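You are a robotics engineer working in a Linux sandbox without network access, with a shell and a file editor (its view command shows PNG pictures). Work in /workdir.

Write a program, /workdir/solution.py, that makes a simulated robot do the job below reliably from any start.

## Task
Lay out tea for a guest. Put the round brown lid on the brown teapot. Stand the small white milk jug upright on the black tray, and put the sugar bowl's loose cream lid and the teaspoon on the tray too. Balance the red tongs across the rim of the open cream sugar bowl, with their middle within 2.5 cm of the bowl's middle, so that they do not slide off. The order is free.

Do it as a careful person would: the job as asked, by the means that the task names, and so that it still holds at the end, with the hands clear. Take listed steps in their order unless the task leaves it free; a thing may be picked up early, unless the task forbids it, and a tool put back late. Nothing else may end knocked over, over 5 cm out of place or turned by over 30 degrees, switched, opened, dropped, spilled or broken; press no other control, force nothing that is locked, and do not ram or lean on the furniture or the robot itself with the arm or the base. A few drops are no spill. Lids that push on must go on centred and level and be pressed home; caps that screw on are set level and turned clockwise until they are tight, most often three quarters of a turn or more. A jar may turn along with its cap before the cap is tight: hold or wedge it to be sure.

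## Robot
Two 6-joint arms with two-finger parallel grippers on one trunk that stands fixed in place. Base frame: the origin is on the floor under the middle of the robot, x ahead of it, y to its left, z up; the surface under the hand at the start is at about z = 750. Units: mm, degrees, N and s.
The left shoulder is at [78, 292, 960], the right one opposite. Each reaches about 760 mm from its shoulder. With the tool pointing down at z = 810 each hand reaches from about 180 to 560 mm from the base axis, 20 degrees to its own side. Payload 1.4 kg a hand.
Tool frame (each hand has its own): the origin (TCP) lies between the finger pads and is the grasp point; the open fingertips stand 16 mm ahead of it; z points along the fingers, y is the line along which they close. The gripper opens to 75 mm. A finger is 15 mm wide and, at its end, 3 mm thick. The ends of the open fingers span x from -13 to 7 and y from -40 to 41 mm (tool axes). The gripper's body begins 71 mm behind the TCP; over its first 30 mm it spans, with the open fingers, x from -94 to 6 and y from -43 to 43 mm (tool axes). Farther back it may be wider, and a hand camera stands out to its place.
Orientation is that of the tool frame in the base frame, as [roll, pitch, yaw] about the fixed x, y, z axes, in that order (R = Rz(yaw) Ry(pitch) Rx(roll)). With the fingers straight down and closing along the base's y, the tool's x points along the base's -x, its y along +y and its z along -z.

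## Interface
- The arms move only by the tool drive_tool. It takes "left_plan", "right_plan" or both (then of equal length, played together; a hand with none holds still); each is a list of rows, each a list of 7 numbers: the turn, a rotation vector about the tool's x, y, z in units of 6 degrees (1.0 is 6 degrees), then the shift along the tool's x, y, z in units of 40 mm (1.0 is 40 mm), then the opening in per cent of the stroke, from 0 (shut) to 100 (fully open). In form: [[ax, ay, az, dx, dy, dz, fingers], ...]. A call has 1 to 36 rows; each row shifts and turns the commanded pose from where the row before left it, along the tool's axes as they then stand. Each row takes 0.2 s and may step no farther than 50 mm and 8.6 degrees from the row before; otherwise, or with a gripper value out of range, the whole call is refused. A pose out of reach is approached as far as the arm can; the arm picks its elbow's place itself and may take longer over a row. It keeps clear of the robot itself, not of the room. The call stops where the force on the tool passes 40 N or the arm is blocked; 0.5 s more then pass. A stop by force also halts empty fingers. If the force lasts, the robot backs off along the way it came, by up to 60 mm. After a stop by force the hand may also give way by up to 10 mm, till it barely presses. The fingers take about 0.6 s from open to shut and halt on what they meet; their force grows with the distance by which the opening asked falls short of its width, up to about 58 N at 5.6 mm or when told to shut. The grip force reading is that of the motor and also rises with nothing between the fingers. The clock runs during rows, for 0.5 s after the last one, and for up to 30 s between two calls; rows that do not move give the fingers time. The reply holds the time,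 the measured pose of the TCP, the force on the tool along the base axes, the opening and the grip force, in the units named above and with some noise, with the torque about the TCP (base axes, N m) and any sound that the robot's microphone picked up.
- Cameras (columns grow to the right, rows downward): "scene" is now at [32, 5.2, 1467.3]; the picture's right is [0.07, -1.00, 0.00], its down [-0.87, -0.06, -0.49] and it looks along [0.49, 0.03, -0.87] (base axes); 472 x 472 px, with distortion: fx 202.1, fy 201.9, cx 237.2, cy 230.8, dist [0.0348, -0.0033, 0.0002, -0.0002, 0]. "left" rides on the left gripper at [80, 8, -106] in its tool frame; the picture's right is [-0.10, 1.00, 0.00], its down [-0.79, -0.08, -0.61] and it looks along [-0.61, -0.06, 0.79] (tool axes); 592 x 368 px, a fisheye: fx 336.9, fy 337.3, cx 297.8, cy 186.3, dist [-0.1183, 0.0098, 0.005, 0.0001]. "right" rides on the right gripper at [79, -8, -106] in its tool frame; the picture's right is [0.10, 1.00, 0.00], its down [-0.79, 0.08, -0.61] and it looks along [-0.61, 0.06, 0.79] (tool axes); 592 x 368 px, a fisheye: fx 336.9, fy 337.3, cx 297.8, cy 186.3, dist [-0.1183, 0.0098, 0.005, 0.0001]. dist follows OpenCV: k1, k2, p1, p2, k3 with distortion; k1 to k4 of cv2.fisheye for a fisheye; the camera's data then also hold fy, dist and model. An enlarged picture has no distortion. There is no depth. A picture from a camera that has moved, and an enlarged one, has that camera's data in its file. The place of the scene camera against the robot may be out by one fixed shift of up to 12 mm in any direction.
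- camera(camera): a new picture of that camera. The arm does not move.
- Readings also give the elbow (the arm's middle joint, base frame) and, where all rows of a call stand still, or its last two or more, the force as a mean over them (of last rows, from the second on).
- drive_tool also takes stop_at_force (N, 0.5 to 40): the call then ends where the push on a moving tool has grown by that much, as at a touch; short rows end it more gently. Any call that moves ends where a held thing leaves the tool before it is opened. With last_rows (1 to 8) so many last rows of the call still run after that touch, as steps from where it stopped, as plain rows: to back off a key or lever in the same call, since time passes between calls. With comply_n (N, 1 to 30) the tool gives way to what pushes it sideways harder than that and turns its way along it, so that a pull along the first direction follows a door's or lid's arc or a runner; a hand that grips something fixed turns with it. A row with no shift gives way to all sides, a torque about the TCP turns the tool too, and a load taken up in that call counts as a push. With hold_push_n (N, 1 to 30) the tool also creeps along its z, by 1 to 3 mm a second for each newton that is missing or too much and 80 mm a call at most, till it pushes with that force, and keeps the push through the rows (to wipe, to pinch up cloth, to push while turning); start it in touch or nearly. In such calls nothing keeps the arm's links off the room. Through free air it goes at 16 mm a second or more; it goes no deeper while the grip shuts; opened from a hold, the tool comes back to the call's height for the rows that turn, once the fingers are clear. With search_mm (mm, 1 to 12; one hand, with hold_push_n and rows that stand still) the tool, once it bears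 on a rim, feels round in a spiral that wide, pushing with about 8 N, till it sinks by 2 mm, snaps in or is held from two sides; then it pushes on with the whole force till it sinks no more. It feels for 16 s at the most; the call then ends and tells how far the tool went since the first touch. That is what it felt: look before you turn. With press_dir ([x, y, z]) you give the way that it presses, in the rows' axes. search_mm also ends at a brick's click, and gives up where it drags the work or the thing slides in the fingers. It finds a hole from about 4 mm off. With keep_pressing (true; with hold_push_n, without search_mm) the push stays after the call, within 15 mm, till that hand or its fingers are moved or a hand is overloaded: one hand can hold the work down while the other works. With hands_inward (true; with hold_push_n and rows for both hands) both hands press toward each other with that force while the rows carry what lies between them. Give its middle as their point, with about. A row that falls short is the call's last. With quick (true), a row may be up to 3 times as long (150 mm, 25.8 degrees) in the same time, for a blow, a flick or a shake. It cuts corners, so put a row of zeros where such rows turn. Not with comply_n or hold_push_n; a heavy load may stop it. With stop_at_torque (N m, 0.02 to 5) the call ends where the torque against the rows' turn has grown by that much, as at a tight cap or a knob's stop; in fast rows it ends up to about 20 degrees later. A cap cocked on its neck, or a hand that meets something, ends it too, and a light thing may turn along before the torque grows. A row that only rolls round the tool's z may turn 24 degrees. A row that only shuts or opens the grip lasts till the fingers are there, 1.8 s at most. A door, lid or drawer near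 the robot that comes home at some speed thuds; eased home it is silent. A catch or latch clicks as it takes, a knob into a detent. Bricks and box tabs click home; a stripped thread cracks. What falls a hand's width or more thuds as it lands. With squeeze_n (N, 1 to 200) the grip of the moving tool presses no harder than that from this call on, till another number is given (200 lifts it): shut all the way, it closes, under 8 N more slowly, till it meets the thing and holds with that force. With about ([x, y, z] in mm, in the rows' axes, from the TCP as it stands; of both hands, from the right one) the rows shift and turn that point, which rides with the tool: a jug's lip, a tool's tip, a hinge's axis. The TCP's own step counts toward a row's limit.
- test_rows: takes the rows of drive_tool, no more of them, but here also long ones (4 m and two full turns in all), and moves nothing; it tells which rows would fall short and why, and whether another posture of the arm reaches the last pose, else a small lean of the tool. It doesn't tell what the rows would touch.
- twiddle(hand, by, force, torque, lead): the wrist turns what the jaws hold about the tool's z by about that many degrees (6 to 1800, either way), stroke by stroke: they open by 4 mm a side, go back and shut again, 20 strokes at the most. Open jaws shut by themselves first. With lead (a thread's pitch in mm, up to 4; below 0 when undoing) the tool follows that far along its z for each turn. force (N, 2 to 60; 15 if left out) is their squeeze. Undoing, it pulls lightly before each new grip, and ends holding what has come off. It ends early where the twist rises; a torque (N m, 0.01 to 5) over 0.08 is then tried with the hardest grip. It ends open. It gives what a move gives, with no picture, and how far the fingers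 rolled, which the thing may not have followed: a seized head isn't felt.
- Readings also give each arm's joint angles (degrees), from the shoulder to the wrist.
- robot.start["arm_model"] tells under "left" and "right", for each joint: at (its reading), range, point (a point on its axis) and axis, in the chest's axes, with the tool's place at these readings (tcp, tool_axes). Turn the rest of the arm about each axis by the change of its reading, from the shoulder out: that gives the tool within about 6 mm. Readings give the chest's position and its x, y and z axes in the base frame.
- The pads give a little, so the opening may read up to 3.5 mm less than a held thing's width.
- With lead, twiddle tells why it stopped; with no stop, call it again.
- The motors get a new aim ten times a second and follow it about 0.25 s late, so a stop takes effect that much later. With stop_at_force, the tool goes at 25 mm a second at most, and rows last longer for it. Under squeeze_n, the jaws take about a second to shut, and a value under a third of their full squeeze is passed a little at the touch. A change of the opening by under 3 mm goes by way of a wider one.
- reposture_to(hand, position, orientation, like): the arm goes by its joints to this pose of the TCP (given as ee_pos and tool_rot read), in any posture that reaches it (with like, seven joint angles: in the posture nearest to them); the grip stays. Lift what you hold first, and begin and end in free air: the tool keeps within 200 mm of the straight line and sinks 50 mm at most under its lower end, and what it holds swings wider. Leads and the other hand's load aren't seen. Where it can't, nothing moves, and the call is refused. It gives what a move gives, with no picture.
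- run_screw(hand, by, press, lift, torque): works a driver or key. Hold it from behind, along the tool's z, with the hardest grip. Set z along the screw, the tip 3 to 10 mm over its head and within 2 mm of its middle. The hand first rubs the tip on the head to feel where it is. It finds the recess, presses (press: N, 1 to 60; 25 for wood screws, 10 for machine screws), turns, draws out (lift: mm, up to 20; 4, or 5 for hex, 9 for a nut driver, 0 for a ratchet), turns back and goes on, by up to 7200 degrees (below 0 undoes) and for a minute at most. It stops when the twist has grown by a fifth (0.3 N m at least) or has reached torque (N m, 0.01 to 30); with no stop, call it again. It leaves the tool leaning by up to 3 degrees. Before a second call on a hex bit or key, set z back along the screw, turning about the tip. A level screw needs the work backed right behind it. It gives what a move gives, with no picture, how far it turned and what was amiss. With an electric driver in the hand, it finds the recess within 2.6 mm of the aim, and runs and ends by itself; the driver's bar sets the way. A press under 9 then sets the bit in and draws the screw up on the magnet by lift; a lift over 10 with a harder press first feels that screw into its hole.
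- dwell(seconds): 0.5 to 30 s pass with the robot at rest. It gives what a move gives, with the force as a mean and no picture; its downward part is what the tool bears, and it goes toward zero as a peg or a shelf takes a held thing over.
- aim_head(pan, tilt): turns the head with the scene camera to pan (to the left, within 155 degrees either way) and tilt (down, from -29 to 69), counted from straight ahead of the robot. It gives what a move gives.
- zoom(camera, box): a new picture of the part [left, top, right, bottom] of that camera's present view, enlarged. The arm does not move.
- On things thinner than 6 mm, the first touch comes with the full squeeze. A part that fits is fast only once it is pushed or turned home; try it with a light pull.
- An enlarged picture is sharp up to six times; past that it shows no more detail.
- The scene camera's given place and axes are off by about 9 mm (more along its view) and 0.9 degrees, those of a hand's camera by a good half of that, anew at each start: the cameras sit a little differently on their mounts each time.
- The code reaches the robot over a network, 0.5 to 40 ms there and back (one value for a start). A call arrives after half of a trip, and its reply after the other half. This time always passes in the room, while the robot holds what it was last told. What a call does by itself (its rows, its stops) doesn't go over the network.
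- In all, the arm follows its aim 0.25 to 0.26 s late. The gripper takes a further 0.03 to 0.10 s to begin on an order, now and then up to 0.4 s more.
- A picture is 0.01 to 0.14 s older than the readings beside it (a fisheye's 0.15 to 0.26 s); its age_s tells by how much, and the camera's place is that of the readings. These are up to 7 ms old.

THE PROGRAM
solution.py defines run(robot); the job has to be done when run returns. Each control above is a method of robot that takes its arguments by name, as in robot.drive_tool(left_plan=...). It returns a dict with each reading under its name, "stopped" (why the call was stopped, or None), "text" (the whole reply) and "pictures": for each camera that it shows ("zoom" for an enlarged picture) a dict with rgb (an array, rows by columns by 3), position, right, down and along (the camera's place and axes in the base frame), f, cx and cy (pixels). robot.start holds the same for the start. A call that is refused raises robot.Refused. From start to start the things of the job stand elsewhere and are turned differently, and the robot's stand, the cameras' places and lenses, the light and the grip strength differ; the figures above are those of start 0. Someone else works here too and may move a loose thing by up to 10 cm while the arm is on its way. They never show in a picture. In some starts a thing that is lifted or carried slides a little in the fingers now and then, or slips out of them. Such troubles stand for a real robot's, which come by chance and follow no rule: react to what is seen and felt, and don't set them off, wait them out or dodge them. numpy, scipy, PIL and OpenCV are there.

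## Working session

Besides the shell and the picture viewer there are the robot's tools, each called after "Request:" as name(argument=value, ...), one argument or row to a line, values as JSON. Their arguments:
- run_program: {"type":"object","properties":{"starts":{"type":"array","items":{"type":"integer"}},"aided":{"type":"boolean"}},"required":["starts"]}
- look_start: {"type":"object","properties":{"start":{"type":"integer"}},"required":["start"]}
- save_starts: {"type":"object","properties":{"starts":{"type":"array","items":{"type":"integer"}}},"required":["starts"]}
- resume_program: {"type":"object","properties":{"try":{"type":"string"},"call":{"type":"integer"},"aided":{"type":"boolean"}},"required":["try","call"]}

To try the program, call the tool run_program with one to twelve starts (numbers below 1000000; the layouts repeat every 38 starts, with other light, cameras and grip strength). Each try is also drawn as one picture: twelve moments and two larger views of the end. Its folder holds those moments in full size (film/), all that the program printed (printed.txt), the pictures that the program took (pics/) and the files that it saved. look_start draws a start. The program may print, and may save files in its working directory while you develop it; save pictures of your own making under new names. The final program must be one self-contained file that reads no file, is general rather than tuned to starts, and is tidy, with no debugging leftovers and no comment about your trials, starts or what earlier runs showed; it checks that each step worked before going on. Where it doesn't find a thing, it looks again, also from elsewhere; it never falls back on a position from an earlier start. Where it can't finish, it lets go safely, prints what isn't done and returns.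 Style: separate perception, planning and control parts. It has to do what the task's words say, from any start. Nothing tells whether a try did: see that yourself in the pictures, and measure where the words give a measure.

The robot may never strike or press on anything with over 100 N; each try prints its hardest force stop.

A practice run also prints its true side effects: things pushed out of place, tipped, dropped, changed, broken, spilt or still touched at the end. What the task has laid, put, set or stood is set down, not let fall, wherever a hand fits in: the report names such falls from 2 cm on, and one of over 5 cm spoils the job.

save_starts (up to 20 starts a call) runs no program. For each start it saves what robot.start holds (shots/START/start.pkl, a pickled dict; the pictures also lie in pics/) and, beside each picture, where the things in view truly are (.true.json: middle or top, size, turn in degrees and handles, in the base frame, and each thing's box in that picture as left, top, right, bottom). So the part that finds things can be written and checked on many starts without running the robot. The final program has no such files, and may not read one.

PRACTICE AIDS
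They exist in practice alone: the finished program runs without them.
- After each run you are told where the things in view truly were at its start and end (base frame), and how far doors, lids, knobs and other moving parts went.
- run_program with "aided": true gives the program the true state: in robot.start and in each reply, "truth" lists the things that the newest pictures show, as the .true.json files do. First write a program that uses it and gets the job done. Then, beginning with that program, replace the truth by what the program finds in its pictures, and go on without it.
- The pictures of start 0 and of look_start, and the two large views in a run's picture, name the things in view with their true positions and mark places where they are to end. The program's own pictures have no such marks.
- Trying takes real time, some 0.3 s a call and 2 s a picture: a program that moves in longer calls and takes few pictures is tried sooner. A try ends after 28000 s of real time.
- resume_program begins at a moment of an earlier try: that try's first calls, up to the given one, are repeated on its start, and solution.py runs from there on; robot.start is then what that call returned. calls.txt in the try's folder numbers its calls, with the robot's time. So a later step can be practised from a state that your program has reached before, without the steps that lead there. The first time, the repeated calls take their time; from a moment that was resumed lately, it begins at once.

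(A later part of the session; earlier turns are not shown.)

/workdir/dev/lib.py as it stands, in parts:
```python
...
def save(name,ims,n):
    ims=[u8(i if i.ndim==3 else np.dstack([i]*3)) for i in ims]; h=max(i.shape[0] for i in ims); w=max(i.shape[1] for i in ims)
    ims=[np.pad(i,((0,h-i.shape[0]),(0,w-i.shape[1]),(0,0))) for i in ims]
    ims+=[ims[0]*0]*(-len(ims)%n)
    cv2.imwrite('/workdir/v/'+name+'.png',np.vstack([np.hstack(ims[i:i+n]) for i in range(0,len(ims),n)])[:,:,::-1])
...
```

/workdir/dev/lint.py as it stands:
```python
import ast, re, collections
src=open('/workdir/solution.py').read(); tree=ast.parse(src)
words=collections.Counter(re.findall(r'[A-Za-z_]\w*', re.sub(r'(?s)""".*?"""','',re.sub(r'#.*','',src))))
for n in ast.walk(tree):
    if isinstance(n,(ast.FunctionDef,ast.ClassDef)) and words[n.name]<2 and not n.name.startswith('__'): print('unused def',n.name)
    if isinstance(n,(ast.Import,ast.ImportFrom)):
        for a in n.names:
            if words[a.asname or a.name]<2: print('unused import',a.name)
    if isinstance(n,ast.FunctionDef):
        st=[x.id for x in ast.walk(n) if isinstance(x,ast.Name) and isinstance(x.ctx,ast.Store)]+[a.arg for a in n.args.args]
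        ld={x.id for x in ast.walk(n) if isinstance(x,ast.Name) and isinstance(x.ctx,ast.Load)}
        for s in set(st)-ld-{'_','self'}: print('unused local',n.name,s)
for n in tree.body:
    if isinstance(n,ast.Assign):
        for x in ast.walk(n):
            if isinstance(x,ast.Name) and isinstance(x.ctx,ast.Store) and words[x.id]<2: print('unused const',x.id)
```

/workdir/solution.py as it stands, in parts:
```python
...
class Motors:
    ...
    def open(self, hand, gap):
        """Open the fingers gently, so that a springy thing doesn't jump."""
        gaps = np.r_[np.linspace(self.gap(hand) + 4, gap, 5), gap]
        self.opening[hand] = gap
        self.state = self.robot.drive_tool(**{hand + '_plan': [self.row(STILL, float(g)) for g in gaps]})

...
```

```bash
cd /workdir; cp dev/release_062.py solution.py; grep -v nudge runs/065_start1076/dbg.txt | awk '/MOVE teapot lid/{f=1} f' | cut -c1-190 | grep -v survey | head -120
```

```text
294 288.8 MOVE teapot lid left 13.31 True 50 55.0 [514.68 321.37 788.74] [720.74 439.99 834.  ]
302 305.4   locate teapot lid 0.87 [ 4.97  2.64 -1.58] [ 0.02 -0.01]
309 310.4   locate teapot lid 0.78 [-4.1   0.1   0.92] [-0.01 -0.01]
317 316.3 pad at [-0.56 -0.18 10.09] 749.34
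318 318.2 gap 18.7
319        TRUE teapot lid [511. 322. 770.   0.] -48.0 
320        TRUE teapot lid [507. 322. 772.   1.] -48.0 
321        TRUE teapot lid [509. 322. 778.   1.] -48.0 
322        TRUE teapot lid [511. 322. 784.   1.] -48.0 
323        TRUE teapot lid [513. 323. 793.   0.] -48.0 
324        TRUE teapot lid [514. 323. 797.   0.] -48.0 
326 323.7   held 0.85 [-0.56 -0.   10.09] tilt [0. 0. 0.]
326 323.7 carry 1.85 [720.74 439.99 834.  ] 86.87
327        TRUE teapot lid [711. 429. 893.   1.] -39.0 [  4.22  -9.71 893.  ]
328        TRUE teapot lid [711. 430. 893.   1.] -39.0 [  4.22  -8.71 893.  ]
329 331.1   held 0.85 [-0.56 -0.   10.09] tilt [0. 0. 0.]
330        TRUE teapot lid [711. 434. 886.   0.] -39.0 [  4.22  -4.71 886.  ]
331        TRUE teapot lid [711. 435. 880.   0.] -38.0 [  4.22  -3.71 880.  ]
332        TRUE teapot lid [711. 435. 873.   0.] -38.0 [  4.22  -3.71 873.  ]
334 335.1   held 0.79 [-0.56 -0.   10.09] tilt [0. 0. 0.]
334 335.1   locate teapot 0.68 [-5.25  3.79  0.55] [ 0.   -0.01]
335        TRUE teapot lid [706. 438. 865.   1.] -38.0 [ -0.78  -0.71 865.  ]
336        TRUE teapot lid [706. 439. 864.   1.] -38.0 [ -0.78   0.29 864.  ]
337        TRUE teapot lid [705. 439. 863.   1.] -38.0 [ -1.78   0.29 863.  ]
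338        TRUE teapot lid [705. 439. 868.   1.] -38.0 [ -1.78   0.29 868.  ]
339        TRUE teapot lid [705. 439. 872.   1.] -38.0 [ -1.78   0.29 872.  ]
341 340.6   held 0.79 [-0.56 -0.   10.09] tilt [0. 0. 0.]
341 340.6   locate teapot 0.73 [0.13 0.06 0.81] [ 0.01 -0.01]
342        TRUE teapot lid [708. 440. 878.   0.] -38.0 [  1.22   1.29 878.  ]
345        TRUE teapot lid [710. 441. 879.   1.] -38.0 [  3.22   2.29 879.  ]
346        TRUE teapot lid [710. 442. 873.   0.] -38.0 [  3.22   3.29 873.  ]
347        TRUE teapot lid [710. 442. 872.   0.] -38.0 [  3.22   3.29 872.  ]
348        TRUE teapot lid [710. 442. 869.   0.] -38.0 [  3.22   3.29 869.  ]
349        TRUE teapot lid [709. 442. 867.   0.] -38.0 [  2.22   3.29 867.  ]
350        TRUE teapot lid [709. 442. 866.   0.] -38.0 [  2.22   3.29 866.  ]
351        TRUE teapot lid [709. 441. 863.   0.] -38.0 [  2.22   2.29 863.  ]
352        TRUE teapot lid [709. 441. 860.   0.] -38.0 [  2.22   2.29 860.  ]
353        TRUE teapot lid [710. 441. 860.   0.] -38.0 [  3.22   2.29 860.  ]
354        TRUE teapot lid [711. 442. 861.   1.] -38.0 [  4.22   3.29 861.  ]
354 351.0   lid above -1.45
356        TRUE teapot lid [705. 440. 857.   1.] -38.0 [ -1.78   1.29 857.  ]
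357        TRUE teapot lid [705. 439. 858.   1.] -38.0 [ -1.78   0.29 858.  ]
358        TRUE teapot lid [705. 439. 867.   1.] -38.0 [ -1.78   0.29 867.  ]
359        TRUE teapot lid [700. 438. 864.   2.] -38.0 [ -6.78  -0.71 864.  ]
360        TRUE teapot lid [702. 440. 870.   1.] -38.0 [ -4.78   1.29 870.  ]
361        TRUE teapot lid [705. 440. 874.   1.] -38.0 [ -1.78   1.29 874.  ]
363 357.2   held 0.8 [-0.56 -0.   10.09] tilt [0. 0. 0.]
363 357.2   locate teapot 0.72 [ 0.45 -1.94 -0.04] [ 0.01 -0.01]
364        TRUE teapot lid [709. 441. 883.   0.] -38.0 [  2.22   2.29 883.  ]
365        TRUE teapot lid [710. 441. 884.   1.] -38.0 [  3.22   2.29 884.  ]
366        TRUE teapot lid [710. 441. 882.   1.] -38.0 [  3.22   2.29 882.  ]
367        TRUE teapot lid [710. 441. 881.   1.] -38.0 [  3.22   2.29 881.  ]
368        TRUE teapot lid [709. 441. 879.   1.] -38.0 [  2.22   2.29 879.  ]
369        TRUE teapot lid [708. 441. 872.   0.] -38.0 [  1.22   2.29 872.  ]
370        TRUE teapot lid [708. 441. 868.   1.] -38.0 [  1.22   2.29 868.  ]
371        TRUE teapot lid [708. 441. 867.   0.] -38.0 [  1.22   2.29 867.  ]
372        TRUE teapot lid [711. 440. 866.   1.] -38.0 [  4.22   1.29 866.  ]
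373        TRUE teapot lid [709. 441. 862.   0.] -38.0 [  2.22   2.29 862.  ]
374        TRUE teapot lid [709. 440. 860.   0.] -38.0 [  2.22   1.29 860.  ]
375        TRUE teapot lid [710. 440. 860.   1.] -38.0 [  3.22   1.29 860.  ]
376        TRUE teapot lid [711. 441. 860.   1.] -38.0 [  4.22   2.29 860.  ]
376 367.8   lid above -1.89
378        TRUE teapot lid [705. 439. 857.   1.] -38.0 [ -1.78   0.29 857.  ]
379        TRUE teapot lid [704. 439. 858.   1.] -38.0 [ -2.78   0.29 858.  ]
380        TRUE teapot lid [701. 438. 862.   2.] -38.0 [ -5.78  -0.71 862.  ]
381        TRUE teapot lid [703. 439. 869.   1.] -38.0 [ -3.78   0.29 869.  ]
382        TRUE teapot lid [705. 439. 872.   1.] -38.0 [ -1.78   0.29 872.  ]
384 373.5   held 0.81 [-0.56 -0.   10.09] tilt [0. 0. 0.]
384 373.5   locate teapot 0.74 [0.18 0.16 0.02] [ 0.   -0.01]
385        TRUE teapot lid [712. 441. 885.   1.] -38.0 [  5.22   2.29 885.  ]
386        TRUE teapot lid [713. 441. 886.   1.] -38.0 [  6.22   2.29 886.  ]
387        TRUE teapot lid [712. 441. 884.   1.] -38.0 [  5.22   2.29 884.  ]
388        TRUE teapot lid [711. 441. 883.   1.] -38.0 [  4.22   2.29 883.  ]
389        TRUE teapot lid [710. 441. 878.   0.] -38.0 [  3.22   2.29 878.  ]
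390        TRUE teapot lid [712. 441. 878.   1.] -38.0 [  5.22   2.29 878.  ]
391        TRUE teapot lid [711. 441. 871.   0.] -38.0 [  4.22   2.29 871.  ]
392        TRUE teapot lid [711. 441. 868.   0.] -38.0 [  4.22   2.29 868.  ]
393        TRUE teapot lid [712. 441. 868.   0.] -38.0 [  5.22   2.29 868.  ]
394        TRUE teapot lid [712. 441. 865.   0.] -38.0 [  5.22   2.29 865.  ]
395        TRUE teapot lid [711. 441. 862.   0.] -38.0 [  4.22   2.29 862.  ]
396        TRUE teapot lid [713. 441. 861.   1.] -38.0 [  6.22   2.29 861.  ]
397        TRUE teapot lid [715. 442. 861.   2.] -38.0 [  8.22   3.29 861.  ]
397 383.7   lid above -0.94
398        TRUE teapot lid [713. 441. 861.   1.] -38.0 [  6.22   2.29 861.  ]
399        TRUE teapot lid [704. 439. 856.   1.] -38.0 [ -2.78   0.29 856.  ]
400        TRUE teapot lid [702. 438. 860.   1.] -38.0 [ -4.78  -0.71 860.  ]
401        TRUE teapot lid [702. 438. 863.   2.] -38.0 [ -4.78  -0.71 863.  ]
402        TRUE teapot lid [704. 439. 870.   1.] -38.0 [ -2.78   0.29 870.  ]
404 388.4   held 0.79 [-0.56 -0.   10.09] tilt [0. 0. 0.]
404 388.4   locate teapot 0.76 [ 0.04 -0.39 -0.08] [ 0.01 -0.01]
405        TRUE teapot lid [708. 440. 873.   0.] -38.0 [  1.22   1.29 873.  ]
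406        TRUE teapot lid [706. 439. 869.   0.] -38.0 [ -0.78   0.29 869.  ]
407        TRUE teapot lid [706. 439. 867.   0.] -38.0 [ -0.78   0.29 867.  ]
408        TRUE teapot lid [707. 439. 866.   1.] -38.0 [  0.22   0.29 866.  ]
409        TRUE teapot lid [706. 439. 863.   1.] -38.0 [ -0.78   0.29 863.  ]
410        TRUE teapot lid [707. 439. 864.   1.] -38.0 [  0.22   0.29 864.  ]
411        TRUE teapot lid [707. 439. 862.   1.] -38.0 [  0.22   0.29 862.  ]
412        TRUE teapot lid [706. 439. 860.   1.] -38.0 [ -0.78   0.29 860.  ]
414        TRUE teapot lid [707. 439. 861.   1.] -38.0 [  0.22   0.29 861.  ]
414 396.5   lid above -0.19
415        TRUE teapot lid [705. 439. 861.   0.] -38.0 [ -1.78   0.29 861.  ]
416        TRUE teapot lid [708. 439. 871.   0.] -38.0 [  1.22   0.29 871.  ]
417        TRUE teapot lid [708. 439. 871.   1.] -38.0 [  1.22   0.29 871.  ]
418 399.0   held 0.8 [-0.56 -0.   10.09] tilt [0. 0. 0.]
418 399.0   locate teapot 0.69 [-0.24 -0.04 -0.71] [ 0.01 -0.01]
419        TRUE teapot lid [713. 441. 881.   1.] -38.0 [  6.22   2.29 881.  ]
420        TRUE teapot lid [713. 441. 873.   0.] -38.0 [  6.22   2.29 873.  ]
421        TRUE teapot lid [713. 441. 870.   0.] -38.0 [  6.22   2.29 870.  ]
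422        TRUE teapot lid [713. 441. 864.   1.] -38.0 [  6.22   2.29 864.  ]
423        TRUE teapot lid [715. 441. 866.   1.] -38.0 [  8.22   2.29 866.  ]
425        TRUE teapot lid [715. 441. 863.   1.] -38.0 [  8.22   2.29 863.  ]
426        TRUE teapot lid [715. 441. 862.   1.] -38.0 [  8.22   2.29 862.  ]
427        TRUE teapot lid [716. 441. 861.   1.] -37.0 [  9.22   2.29 861.  ]
428        TRUE teapot lid [718. 442. 861.   2.] -37.0 [ 11.22   3.29 861.  ]
428 407.1   lid above -0.29
429        TRUE teapot lid [711. 440. 860.   1.] -37.0 [  4.22   1.29 860.  ]
430        TRUE teapot lid [704. 439. 860.   1.] -37.0 [ -2.78   0.29 860.  ]
431        TRUE teapot lid [702. 438. 861.   1.] -37.0 [ -4.78  -0.71 861.  ]
432        TRUE teapot lid [703. 439. 869.   1.] -37.0 [ -3.78   0.29 869.  ]
433        TRUE teapot lid [705. 439. 871.   1.] -37.0 [ -1.78   0.29 871.  ]
```

```bash
cd /workdir; awk '/MOVE teaspoon/{f=1} /MOVE milk/{f=0} f' runs/065_start1083/dbg.txt | cut -c1-190 | head -40; grep -n "ROBOT_BASE" solution.py
```

```text
169 163.2 MOVE teaspoon right 4.2 True 36 25.0 [241.66  73.41 767.06] [ 363.78 -228.44  755.  ]
170 176.5     nudge [  0.52   1.53 -74.5 ] [-0.04 -0.6  -0.53] 15.0 [-4.2, -5.8, -1.2]
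171 177.4     nudge [ -0.68  -2.07 -64.4 ] [0.79 1.93 4.37] 15.0 [1.7, 3.5, 2.9]
172 178.3     nudge [ -0.08  -0.27 -49.6 ] [0.67 1.58 4.57] 15.0 [-0.8, 1.0, 1.8]
173 179.3     nudge [ -0.18   0.43 -34.  ] [0.82 1.07 3.97] 15.0 [-1.4, -2.0, 1.6]
174 180.2     nudge [ -0.08   0.03 -20.1 ] [0.84 1.16 5.07] 15.0 [-0.5, 0.0, 0.9]
177 182.1   locate teaspoon 0.64 [-5.78  7.56  0.  ] 0.36
177 182.1     nudge [ -8.54  19.65 -29.23] [0.7  1.34 4.67] 0.0 [0.4, 0.0, 2.3]
178 182.9     nudge [ -3.24   8.95 -25.43] [ 1.37 -1.71  0.87] 0.0 [-1.7, -4.2, 1.2]
179 183.7     nudge [  0.26   1.55 -25.93] [ 0.14 -0.58  1.37] 10.0 [0.2, -2.7, 0.5]
180 184.4     nudge [ -1.34  -0.55 -17.53] [1.56 0.44 2.97] 10.0 [-0.3, -2.3, 2.5]
181 185.2     nudge [-1.14 -2.25 -9.73] [2.29 2.53 5.17] 7.79 [1.7, 2.3, 1.4]
184 186.9   locate teaspoon 0.69 [-1.11 -0.44  0.  ] -1.57
184 186.9     nudge [ -1.74  -0.06 -21.16] [2.49 1.7  4.46] 4.0 [0.1, 0.2, 1.8]
185 187.7     nudge [ -0.24  -0.36 -16.36] [2.21 2.04 3.66] 4.0 [-0.2, -2.8, 1.8]
186 188.4     nudge [  0.56   1.24 -12.06] [1.58 0.69 3.36] 4.0 [-1.4, -5.2, 2.5]
187 189.2     nudge [-0.84 -1.66 -9.86] [2.59 2.72 5.16] 4.0 [1.2, 2.0, 0.5]
188 189.9     nudge [-0.04 -0.06 -5.76] [2.38 2.28 5.06] 4.0 [0.2, 0.4, 1.9]
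189 190.6     nudge [-0.24  0.04 -1.86] [2.61 2.22 5.16] 4.0 [0.1, 1.6, 1.7]
190 191.3     nudge [-0.74 -0.16  0.24] [3.29 2.39 7.06] 4.0 [0.7, -0.2, 6.0]
191 192.1     nudge [-0.24 -0.46  0.44] [ 3.31  2.8  10.86] 4.0 [1.1, 0.3, 6.8]
193 193.7 pad at [-0.74 -0.33 11.59] 749.25
194        TRUE teaspoon [227.  87. 758.  29.] 105.0 
194 196.2 gap 4.9
194 196.2     nudge [-0.15 -0.33 23.92] [0.4 1.4 3.2] -7.0 [-0.2, 0.2, 0.4]
195 196.9     nudge [ 0.15  0.07 23.42] [ 0.21  1.23 -3.3 ] -7.0 [-0.7, -0.7, -1.9]
196        TRUE teaspoon [224.  81. 759.  31.] 105.0 
196 197.7     nudge [ 1.05  5.27 21.72] [-0.8  -4.02 -8.6 ] -7.0 [-1.1, -1.3, -3.0]
197        TRUE teaspoon [226.  84. 767.  30.] 105.0 
197 198.4     nudge [ 0.15  2.27 14.02] [-0.63 -4.71 -7.9 ] -7.0 [-0.3, -1.7, -3.2]
198        TRUE teaspoon [228.  87. 775.  30.] 105.0 
198 199.1     nudge [-0.65 -1.33  5.52] [ 0.06 -2.7  -6.4 ] -4.42 [2.5, 2.9, -1.7]
199        TRUE teaspoon [228.  88. 780.  30.] 105.0 
200        TRUE teaspoon [227.  87. 785.  30.] 105.0 
202 201.6 carry 2.59 [ 363.78 -228.44  755.  ] 13.19
203        TRUE teaspoon [ 357. -217.  795.   32.] 42.0 
205 208.2   tray 0 0
205 208.2   tray 5 5
205 208.2   tray 0 0
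205 208.2   tray 9 9
270:ROBOT_BASE = np.array([(65, -460, 65, 460, 100, 905)], float)
286:    return np.concatenate([ROBOT_BASE] + solids)
1126:        shown &= clearance(probes[1][:, None], ROBOT_BASE) > 15
```

```bash
cd /workdir; cmp solution.py runs/064_start1085/solution.py && echo same_as_tested; python3 dev/lint.py; grep -n -i "dbg\|pickle\|open(\|truth\|trial\|earlier run\|start [0-9]" solution.py; sed -n 1,32p solution.py; grep -n "^# ===" -A1 solution.py | grep -v "====" | grep "#"
```

```text
same_as_tested
1717:    def open(self, hand, gap):
1862:        self.motors.open(self.hand, gap or self.grip.gap)
"""Lay out tea for a guest with a two-armed robot.

The head camera finds the things on the desk, and the hand cameras guide each grasp and each setting down.
The parts of this file are geometry, models, perception, calibration, planning, control and the job itself.
Lengths are in mm and angles in degrees, in the robot's base frame unless stated.
"""
import copy
from collections import Counter
from contextlib import suppress
from dataclasses import dataclass, field, replace

import cv2
import numpy as np
from scipy.interpolate import CubicSpline
from scipy.spatial.transform import Rotation

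# ======================================================================================
# Geometry
# ======================================================================================

HANDS = ('left', 'right')
DESK = 750.0
UP = np.array([0.0, 0.0, 1.0])


def vec(*values):
    return np.array(values, float)


def turn(rotvec):
    """Rotation matrix of a rotation vector in degrees."""
    return cv2.Rodrigues(np.radians(np.asarray(rotvec, float)))[0]
18-# Geometry
174-# Models of the things and of the gripper
353-# Perception
1182-# Calibration
1329-# Planning
1654-# Control
1907-# The job
```

Request:
run_program(
  starts=[1086,1087],
)

```text
start 1086: the program ran to its end; ended at 355 s after 363 calls; force stops 0; side effects: none; picture: runs/066_start1086/film.png
truly, at the start (base frame, mm): teapot lid middle [497.0, 118.0, 770.0], turned -131.0 degrees; teapot middle [634.0, 381.0, 797.0], turned 4.0 degrees; milk jug middle [551.0, -110.0, 800.0], turned -17.0 degrees; tea tray top [343.0, -316.0, 755.0], turned 95.0 degrees; sugar bowl lid middle [597.0, 2.0, 768.0], turned -88.0 degrees; teaspoon middle [408.0, 3.0, 757.0], turned 176.0 degrees; tongs middle [425.0, 359.0, 765.0], turned -90.0 degrees; sugar bowl middle [340.0, 109.0, 782.0], turned -131.0 degrees; leather tray middle [343.0, -316.0, 761.0], turned 95.0 degrees; top desk drawer middle [409.0, 30.0, 613.0], slid to 0.0 (shut 0.0, open 360.0)
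truly, at the end (base frame, mm): teapot lid middle [635.0, 382.0, 854.0], turned -90.0 degrees; teapot middle [634.0, 381.0, 797.0], turned 4.0 degrees; milk jug middle [351.0, -406.0, 805.0], turned -30.0 degrees; tea tray top [343.0, -316.0, 755.0], turned 95.0 degrees; sugar bowl lid middle [324.0, -240.0, 773.0], turned -123.0 degrees; teaspoon middle [350.0, -338.0, 762.0], turned 171.0 degrees; tongs middle [332.0, 107.0, 824.0], turned 144.0 degrees; sugar bowl middle [340.0, 109.0, 782.0], turned -131.0 degrees; leather tray middle [343.0, -316.0, 761.0], turned 95.0 degrees; tea bag middle [497.0, -560.0, 760.0]; tea bag middle [560.0, -558.0, 760.0]; mobile phone middle [563.0, 529.0, 755.0], turned -84.0 degrees; bamboo dish middle [560.0, -558.0, 757.0], turned -89.0 degrees
truly, parts that move: top desk drawer slides from 0 (shut) to 360 (open) mm: 0 at the start, 0 to 0 on the way, 0 at the end; kettle lid turns from 0 (shut) to 80 (open) degrees: 0 at the start, 0 to 0 on the way, 0 at the end; kettle switch turns from 0 (shut) to 14 (open) degrees: 0 at the start, 0 to 0 on the way, 0 at the end; kettle lid button slides from 0 (shut) to 3 (open) mm: -0 at the start, -0 to -0 on the way, -0 at the end; desk light switch rocker turns from -7 (shut) to 7 (open) degrees: 7 at the start, 7 to 7 on the way, 7 at the end; earbud case lid turns from 0 (shut) to 100 (open) degrees: -0 at the start, -0 to -0 on the way, -0 at the end; middle desk drawer slides from 0 (shut) to 360 (open) mm: 0 at the start, 0 to 0 on the way, 0 at the end
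Tea is laid out.

start 1087: the program ran to its end; ended at 349 s after 361 calls; force stops 0; side effects: none; picture: runs/066_start1087/film.png
truly, at the start (base frame, mm): teapot lid middle [622.0, 204.0, 770.0], turned -22.0 degrees; teapot middle [619.0, 395.0, 797.0], turned -99.0 degrees; milk jug middle [558.0, -60.0, 800.0], turned 0.0 degrees; tea tray top [410.0, -270.0, 755.0], turned -90.0 degrees; sugar bowl lid middle [555.0, 46.0, 768.0], turned -10.0 degrees; teaspoon middle [296.0, 54.0, 757.0], turned 114.0 degrees; tongs middle [450.0, 293.0, 765.0], turned -90.0 degrees; sugar bowl middle [295.0, 300.0, 782.0], turned 36.0 degrees; leather tray middle [410.0, -270.0, 761.0], turned -90.0 degrees; top desk drawer middle [459.0, 80.0, 613.0], slid to 0.0 (shut 0.0, open 360.0)
truly, at the end (base frame, mm): teapot lid middle [618.0, 390.0, 854.0], turned -4.0 degrees; teapot middle [619.0, 395.0, 797.0], turned -99.0 degrees; milk jug middle [425.0, -351.0, 805.0], turned -14.0 degrees; tea tray top [410.0, -270.0, 755.0], turned -90.0 degrees; sugar bowl lid middle [372.0, -187.0, 773.0], turned -41.0 degrees; teaspoon middle [408.0, -270.0, 762.0], turned -20.0 degrees; tongs middle [296.0, 296.0, 824.0], turned -179.0 degrees; sugar bowl middle [295.0, 300.0, 782.0], turned 36.0 degrees; leather tray middle [410.0, -270.0, 761.0], turned -90.0 degrees; tea bag middle [547.0, -510.0, 760.0]
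truly, parts that move: top desk drawer slides from 0 (shut) to 360 (open) mm: 0 at the start, 0 to 0 on the way, 0 at the end; kettle lid turns from 0 (shut) to 80 (open) degrees: 0 at the start, 0 to 0 on the way, 0 at the end; kettle switch turns from 0 (shut) to 14 (open) degrees: 0 at the start, 0 to 0 on the way, 0 at the end; kettle lid button slides from 0 (shut) to 3 (open) mm: -0 at the start, -0 to -0 on the way, -0 at the end; desk light switch rocker turns from -7 (shut) to 7 (open) degrees: 7 at the start, 7 to 7 on the way, 7 at the end; earbud case lid turns from 0 (shut) to 100 (open) degrees: -0 at the start, -0 to -0 on the way, -0 at the end; middle desk drawer slides from 0 (shut) to 360 (open) mm: 0 at the start, 0 to 0 on the way, 0 at the end
Tea is laid out.
```

```bash
cd /workdir; for d in runs/062_* runs/063_* runs/064_* runs/066_*; do cmp -s $d/solution.py solution.py || echo DIFF $d; grep -v "Tea is laid out" $d/printed.txt | sed "s|^|${d##*start}: |"; done; python3 - <<'E'
import glob, os
from PIL import Image
rows=[]
for run in ['064_start1079','064_start1082','064_start1080']:
    sc=sorted(glob.glob(f'runs/{run}/pics/*_scene.png'))[2:]
    ims=[Image.open(s).convert('RGB').crop((110,140,350,300)) for s in sc][:8]
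    row=Image.new('RGB',(240*8,160))
    for i,im in enumerate(ims): row.paste(im,(240*i,0))
    rows.append(row)
out=Image.new('RGB',(240*8,160*len(rows)))
for i,r in enumerate(rows): out.paste(r,(0,160*i))
out.save('v/moved2.png')
E
```

```text
1054: Moving the milk jug: the tray is not where it was.
1056: Moving the tongs: the hand camera does not find the tongs.
1059: Moving the teaspoon: the hand camera does not find the teaspoon.
1060: Moving the milk jug: the fingers have lost their hold.
1063: Moving the teapot lid: the teapot is not where it was.
1066: Moving the tongs: the hand camera does not find the tongs.
1068: Moving the tongs: the hand camera does not find the tongs.
1069: Moving the milk jug: the hand camera does not find the milk jug.
1072: Moving the teaspoon: the fingers have lost their hold.
1073: Moving the teaspoon: the fingers have lost their hold.
1076: Moving the teapot lid: it does not sink into the opening.
1076: Moving the teapot lid: it does not sink into the opening.
1079: Moving the teaspoon: the hand camera does not find the teaspoon.
1080: Moving the teapot lid: the teapot is not where it was.
1080: Moving the teapot lid: the fingers have lost their hold.
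1080: Moving the teapot lid: the fingers have lost their hold.
1081: Moving the teaspoon: the fingers have lost their hold.
1082: Moving the teapot lid: the hand camera does not find the teapot lid.
1083: Moving the teaspoon: the right hand met something.
1083: Moving the teaspoon: the right hand met something.
```

View /workdir/v/moved2.png

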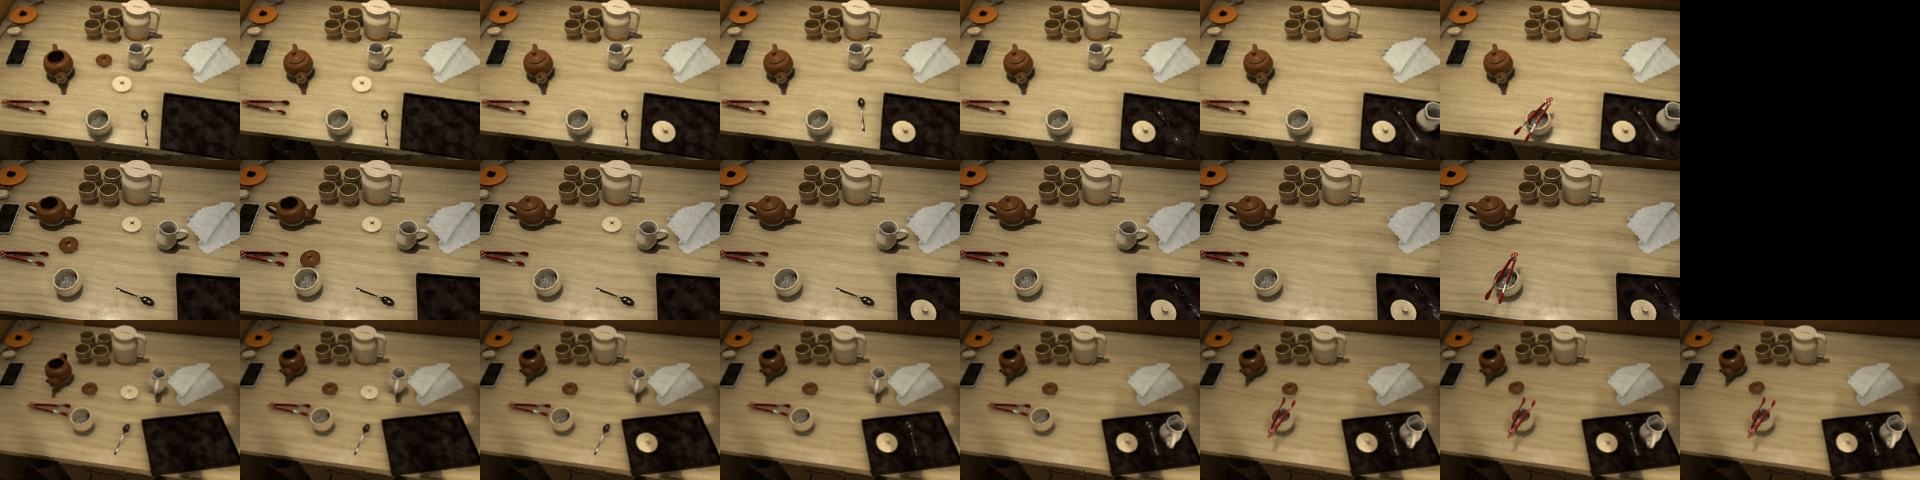

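View /workdir/runs/066_start1087/film.png

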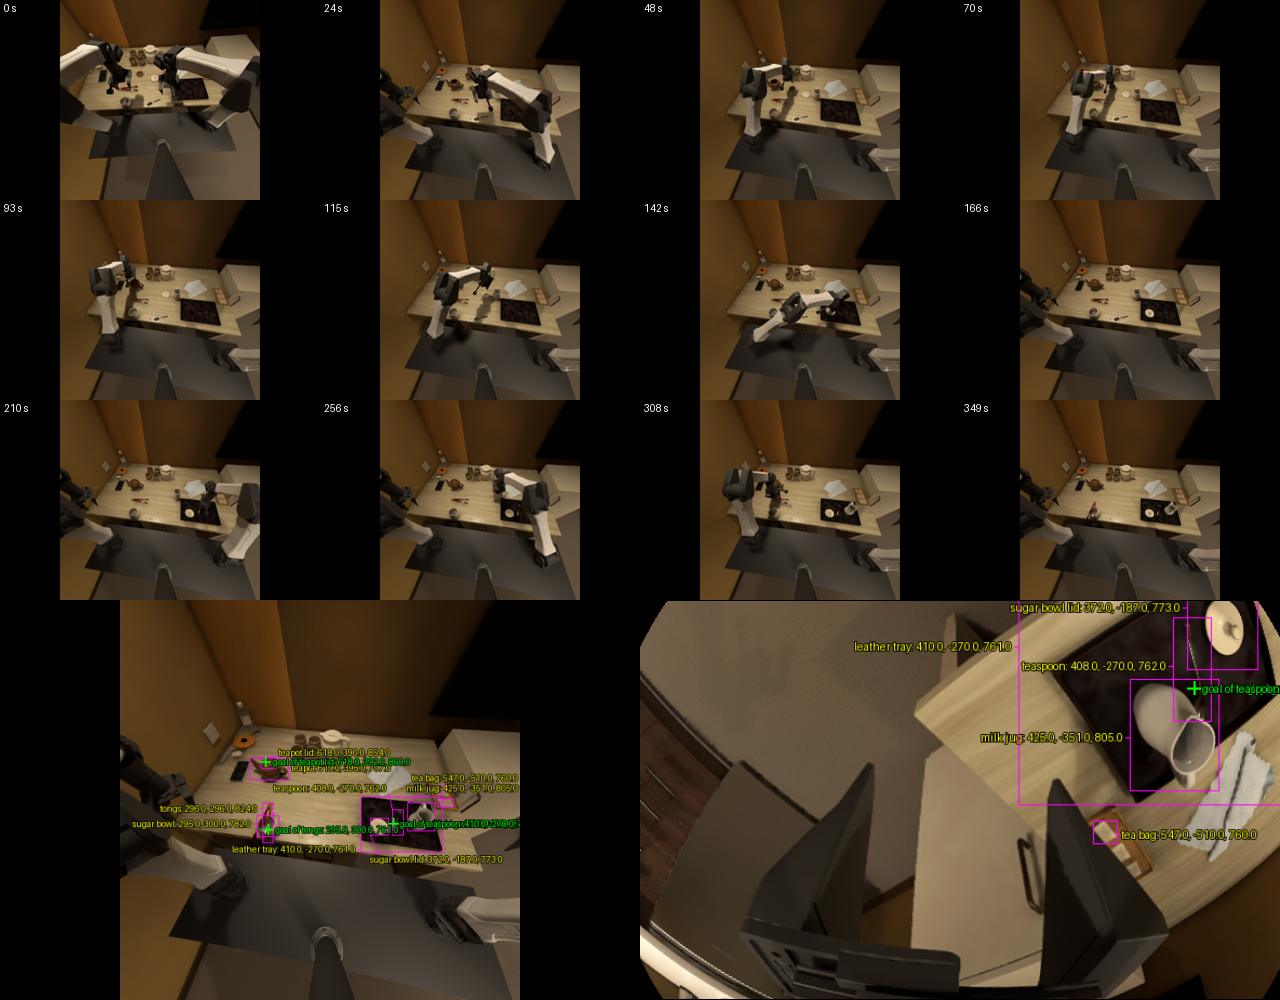

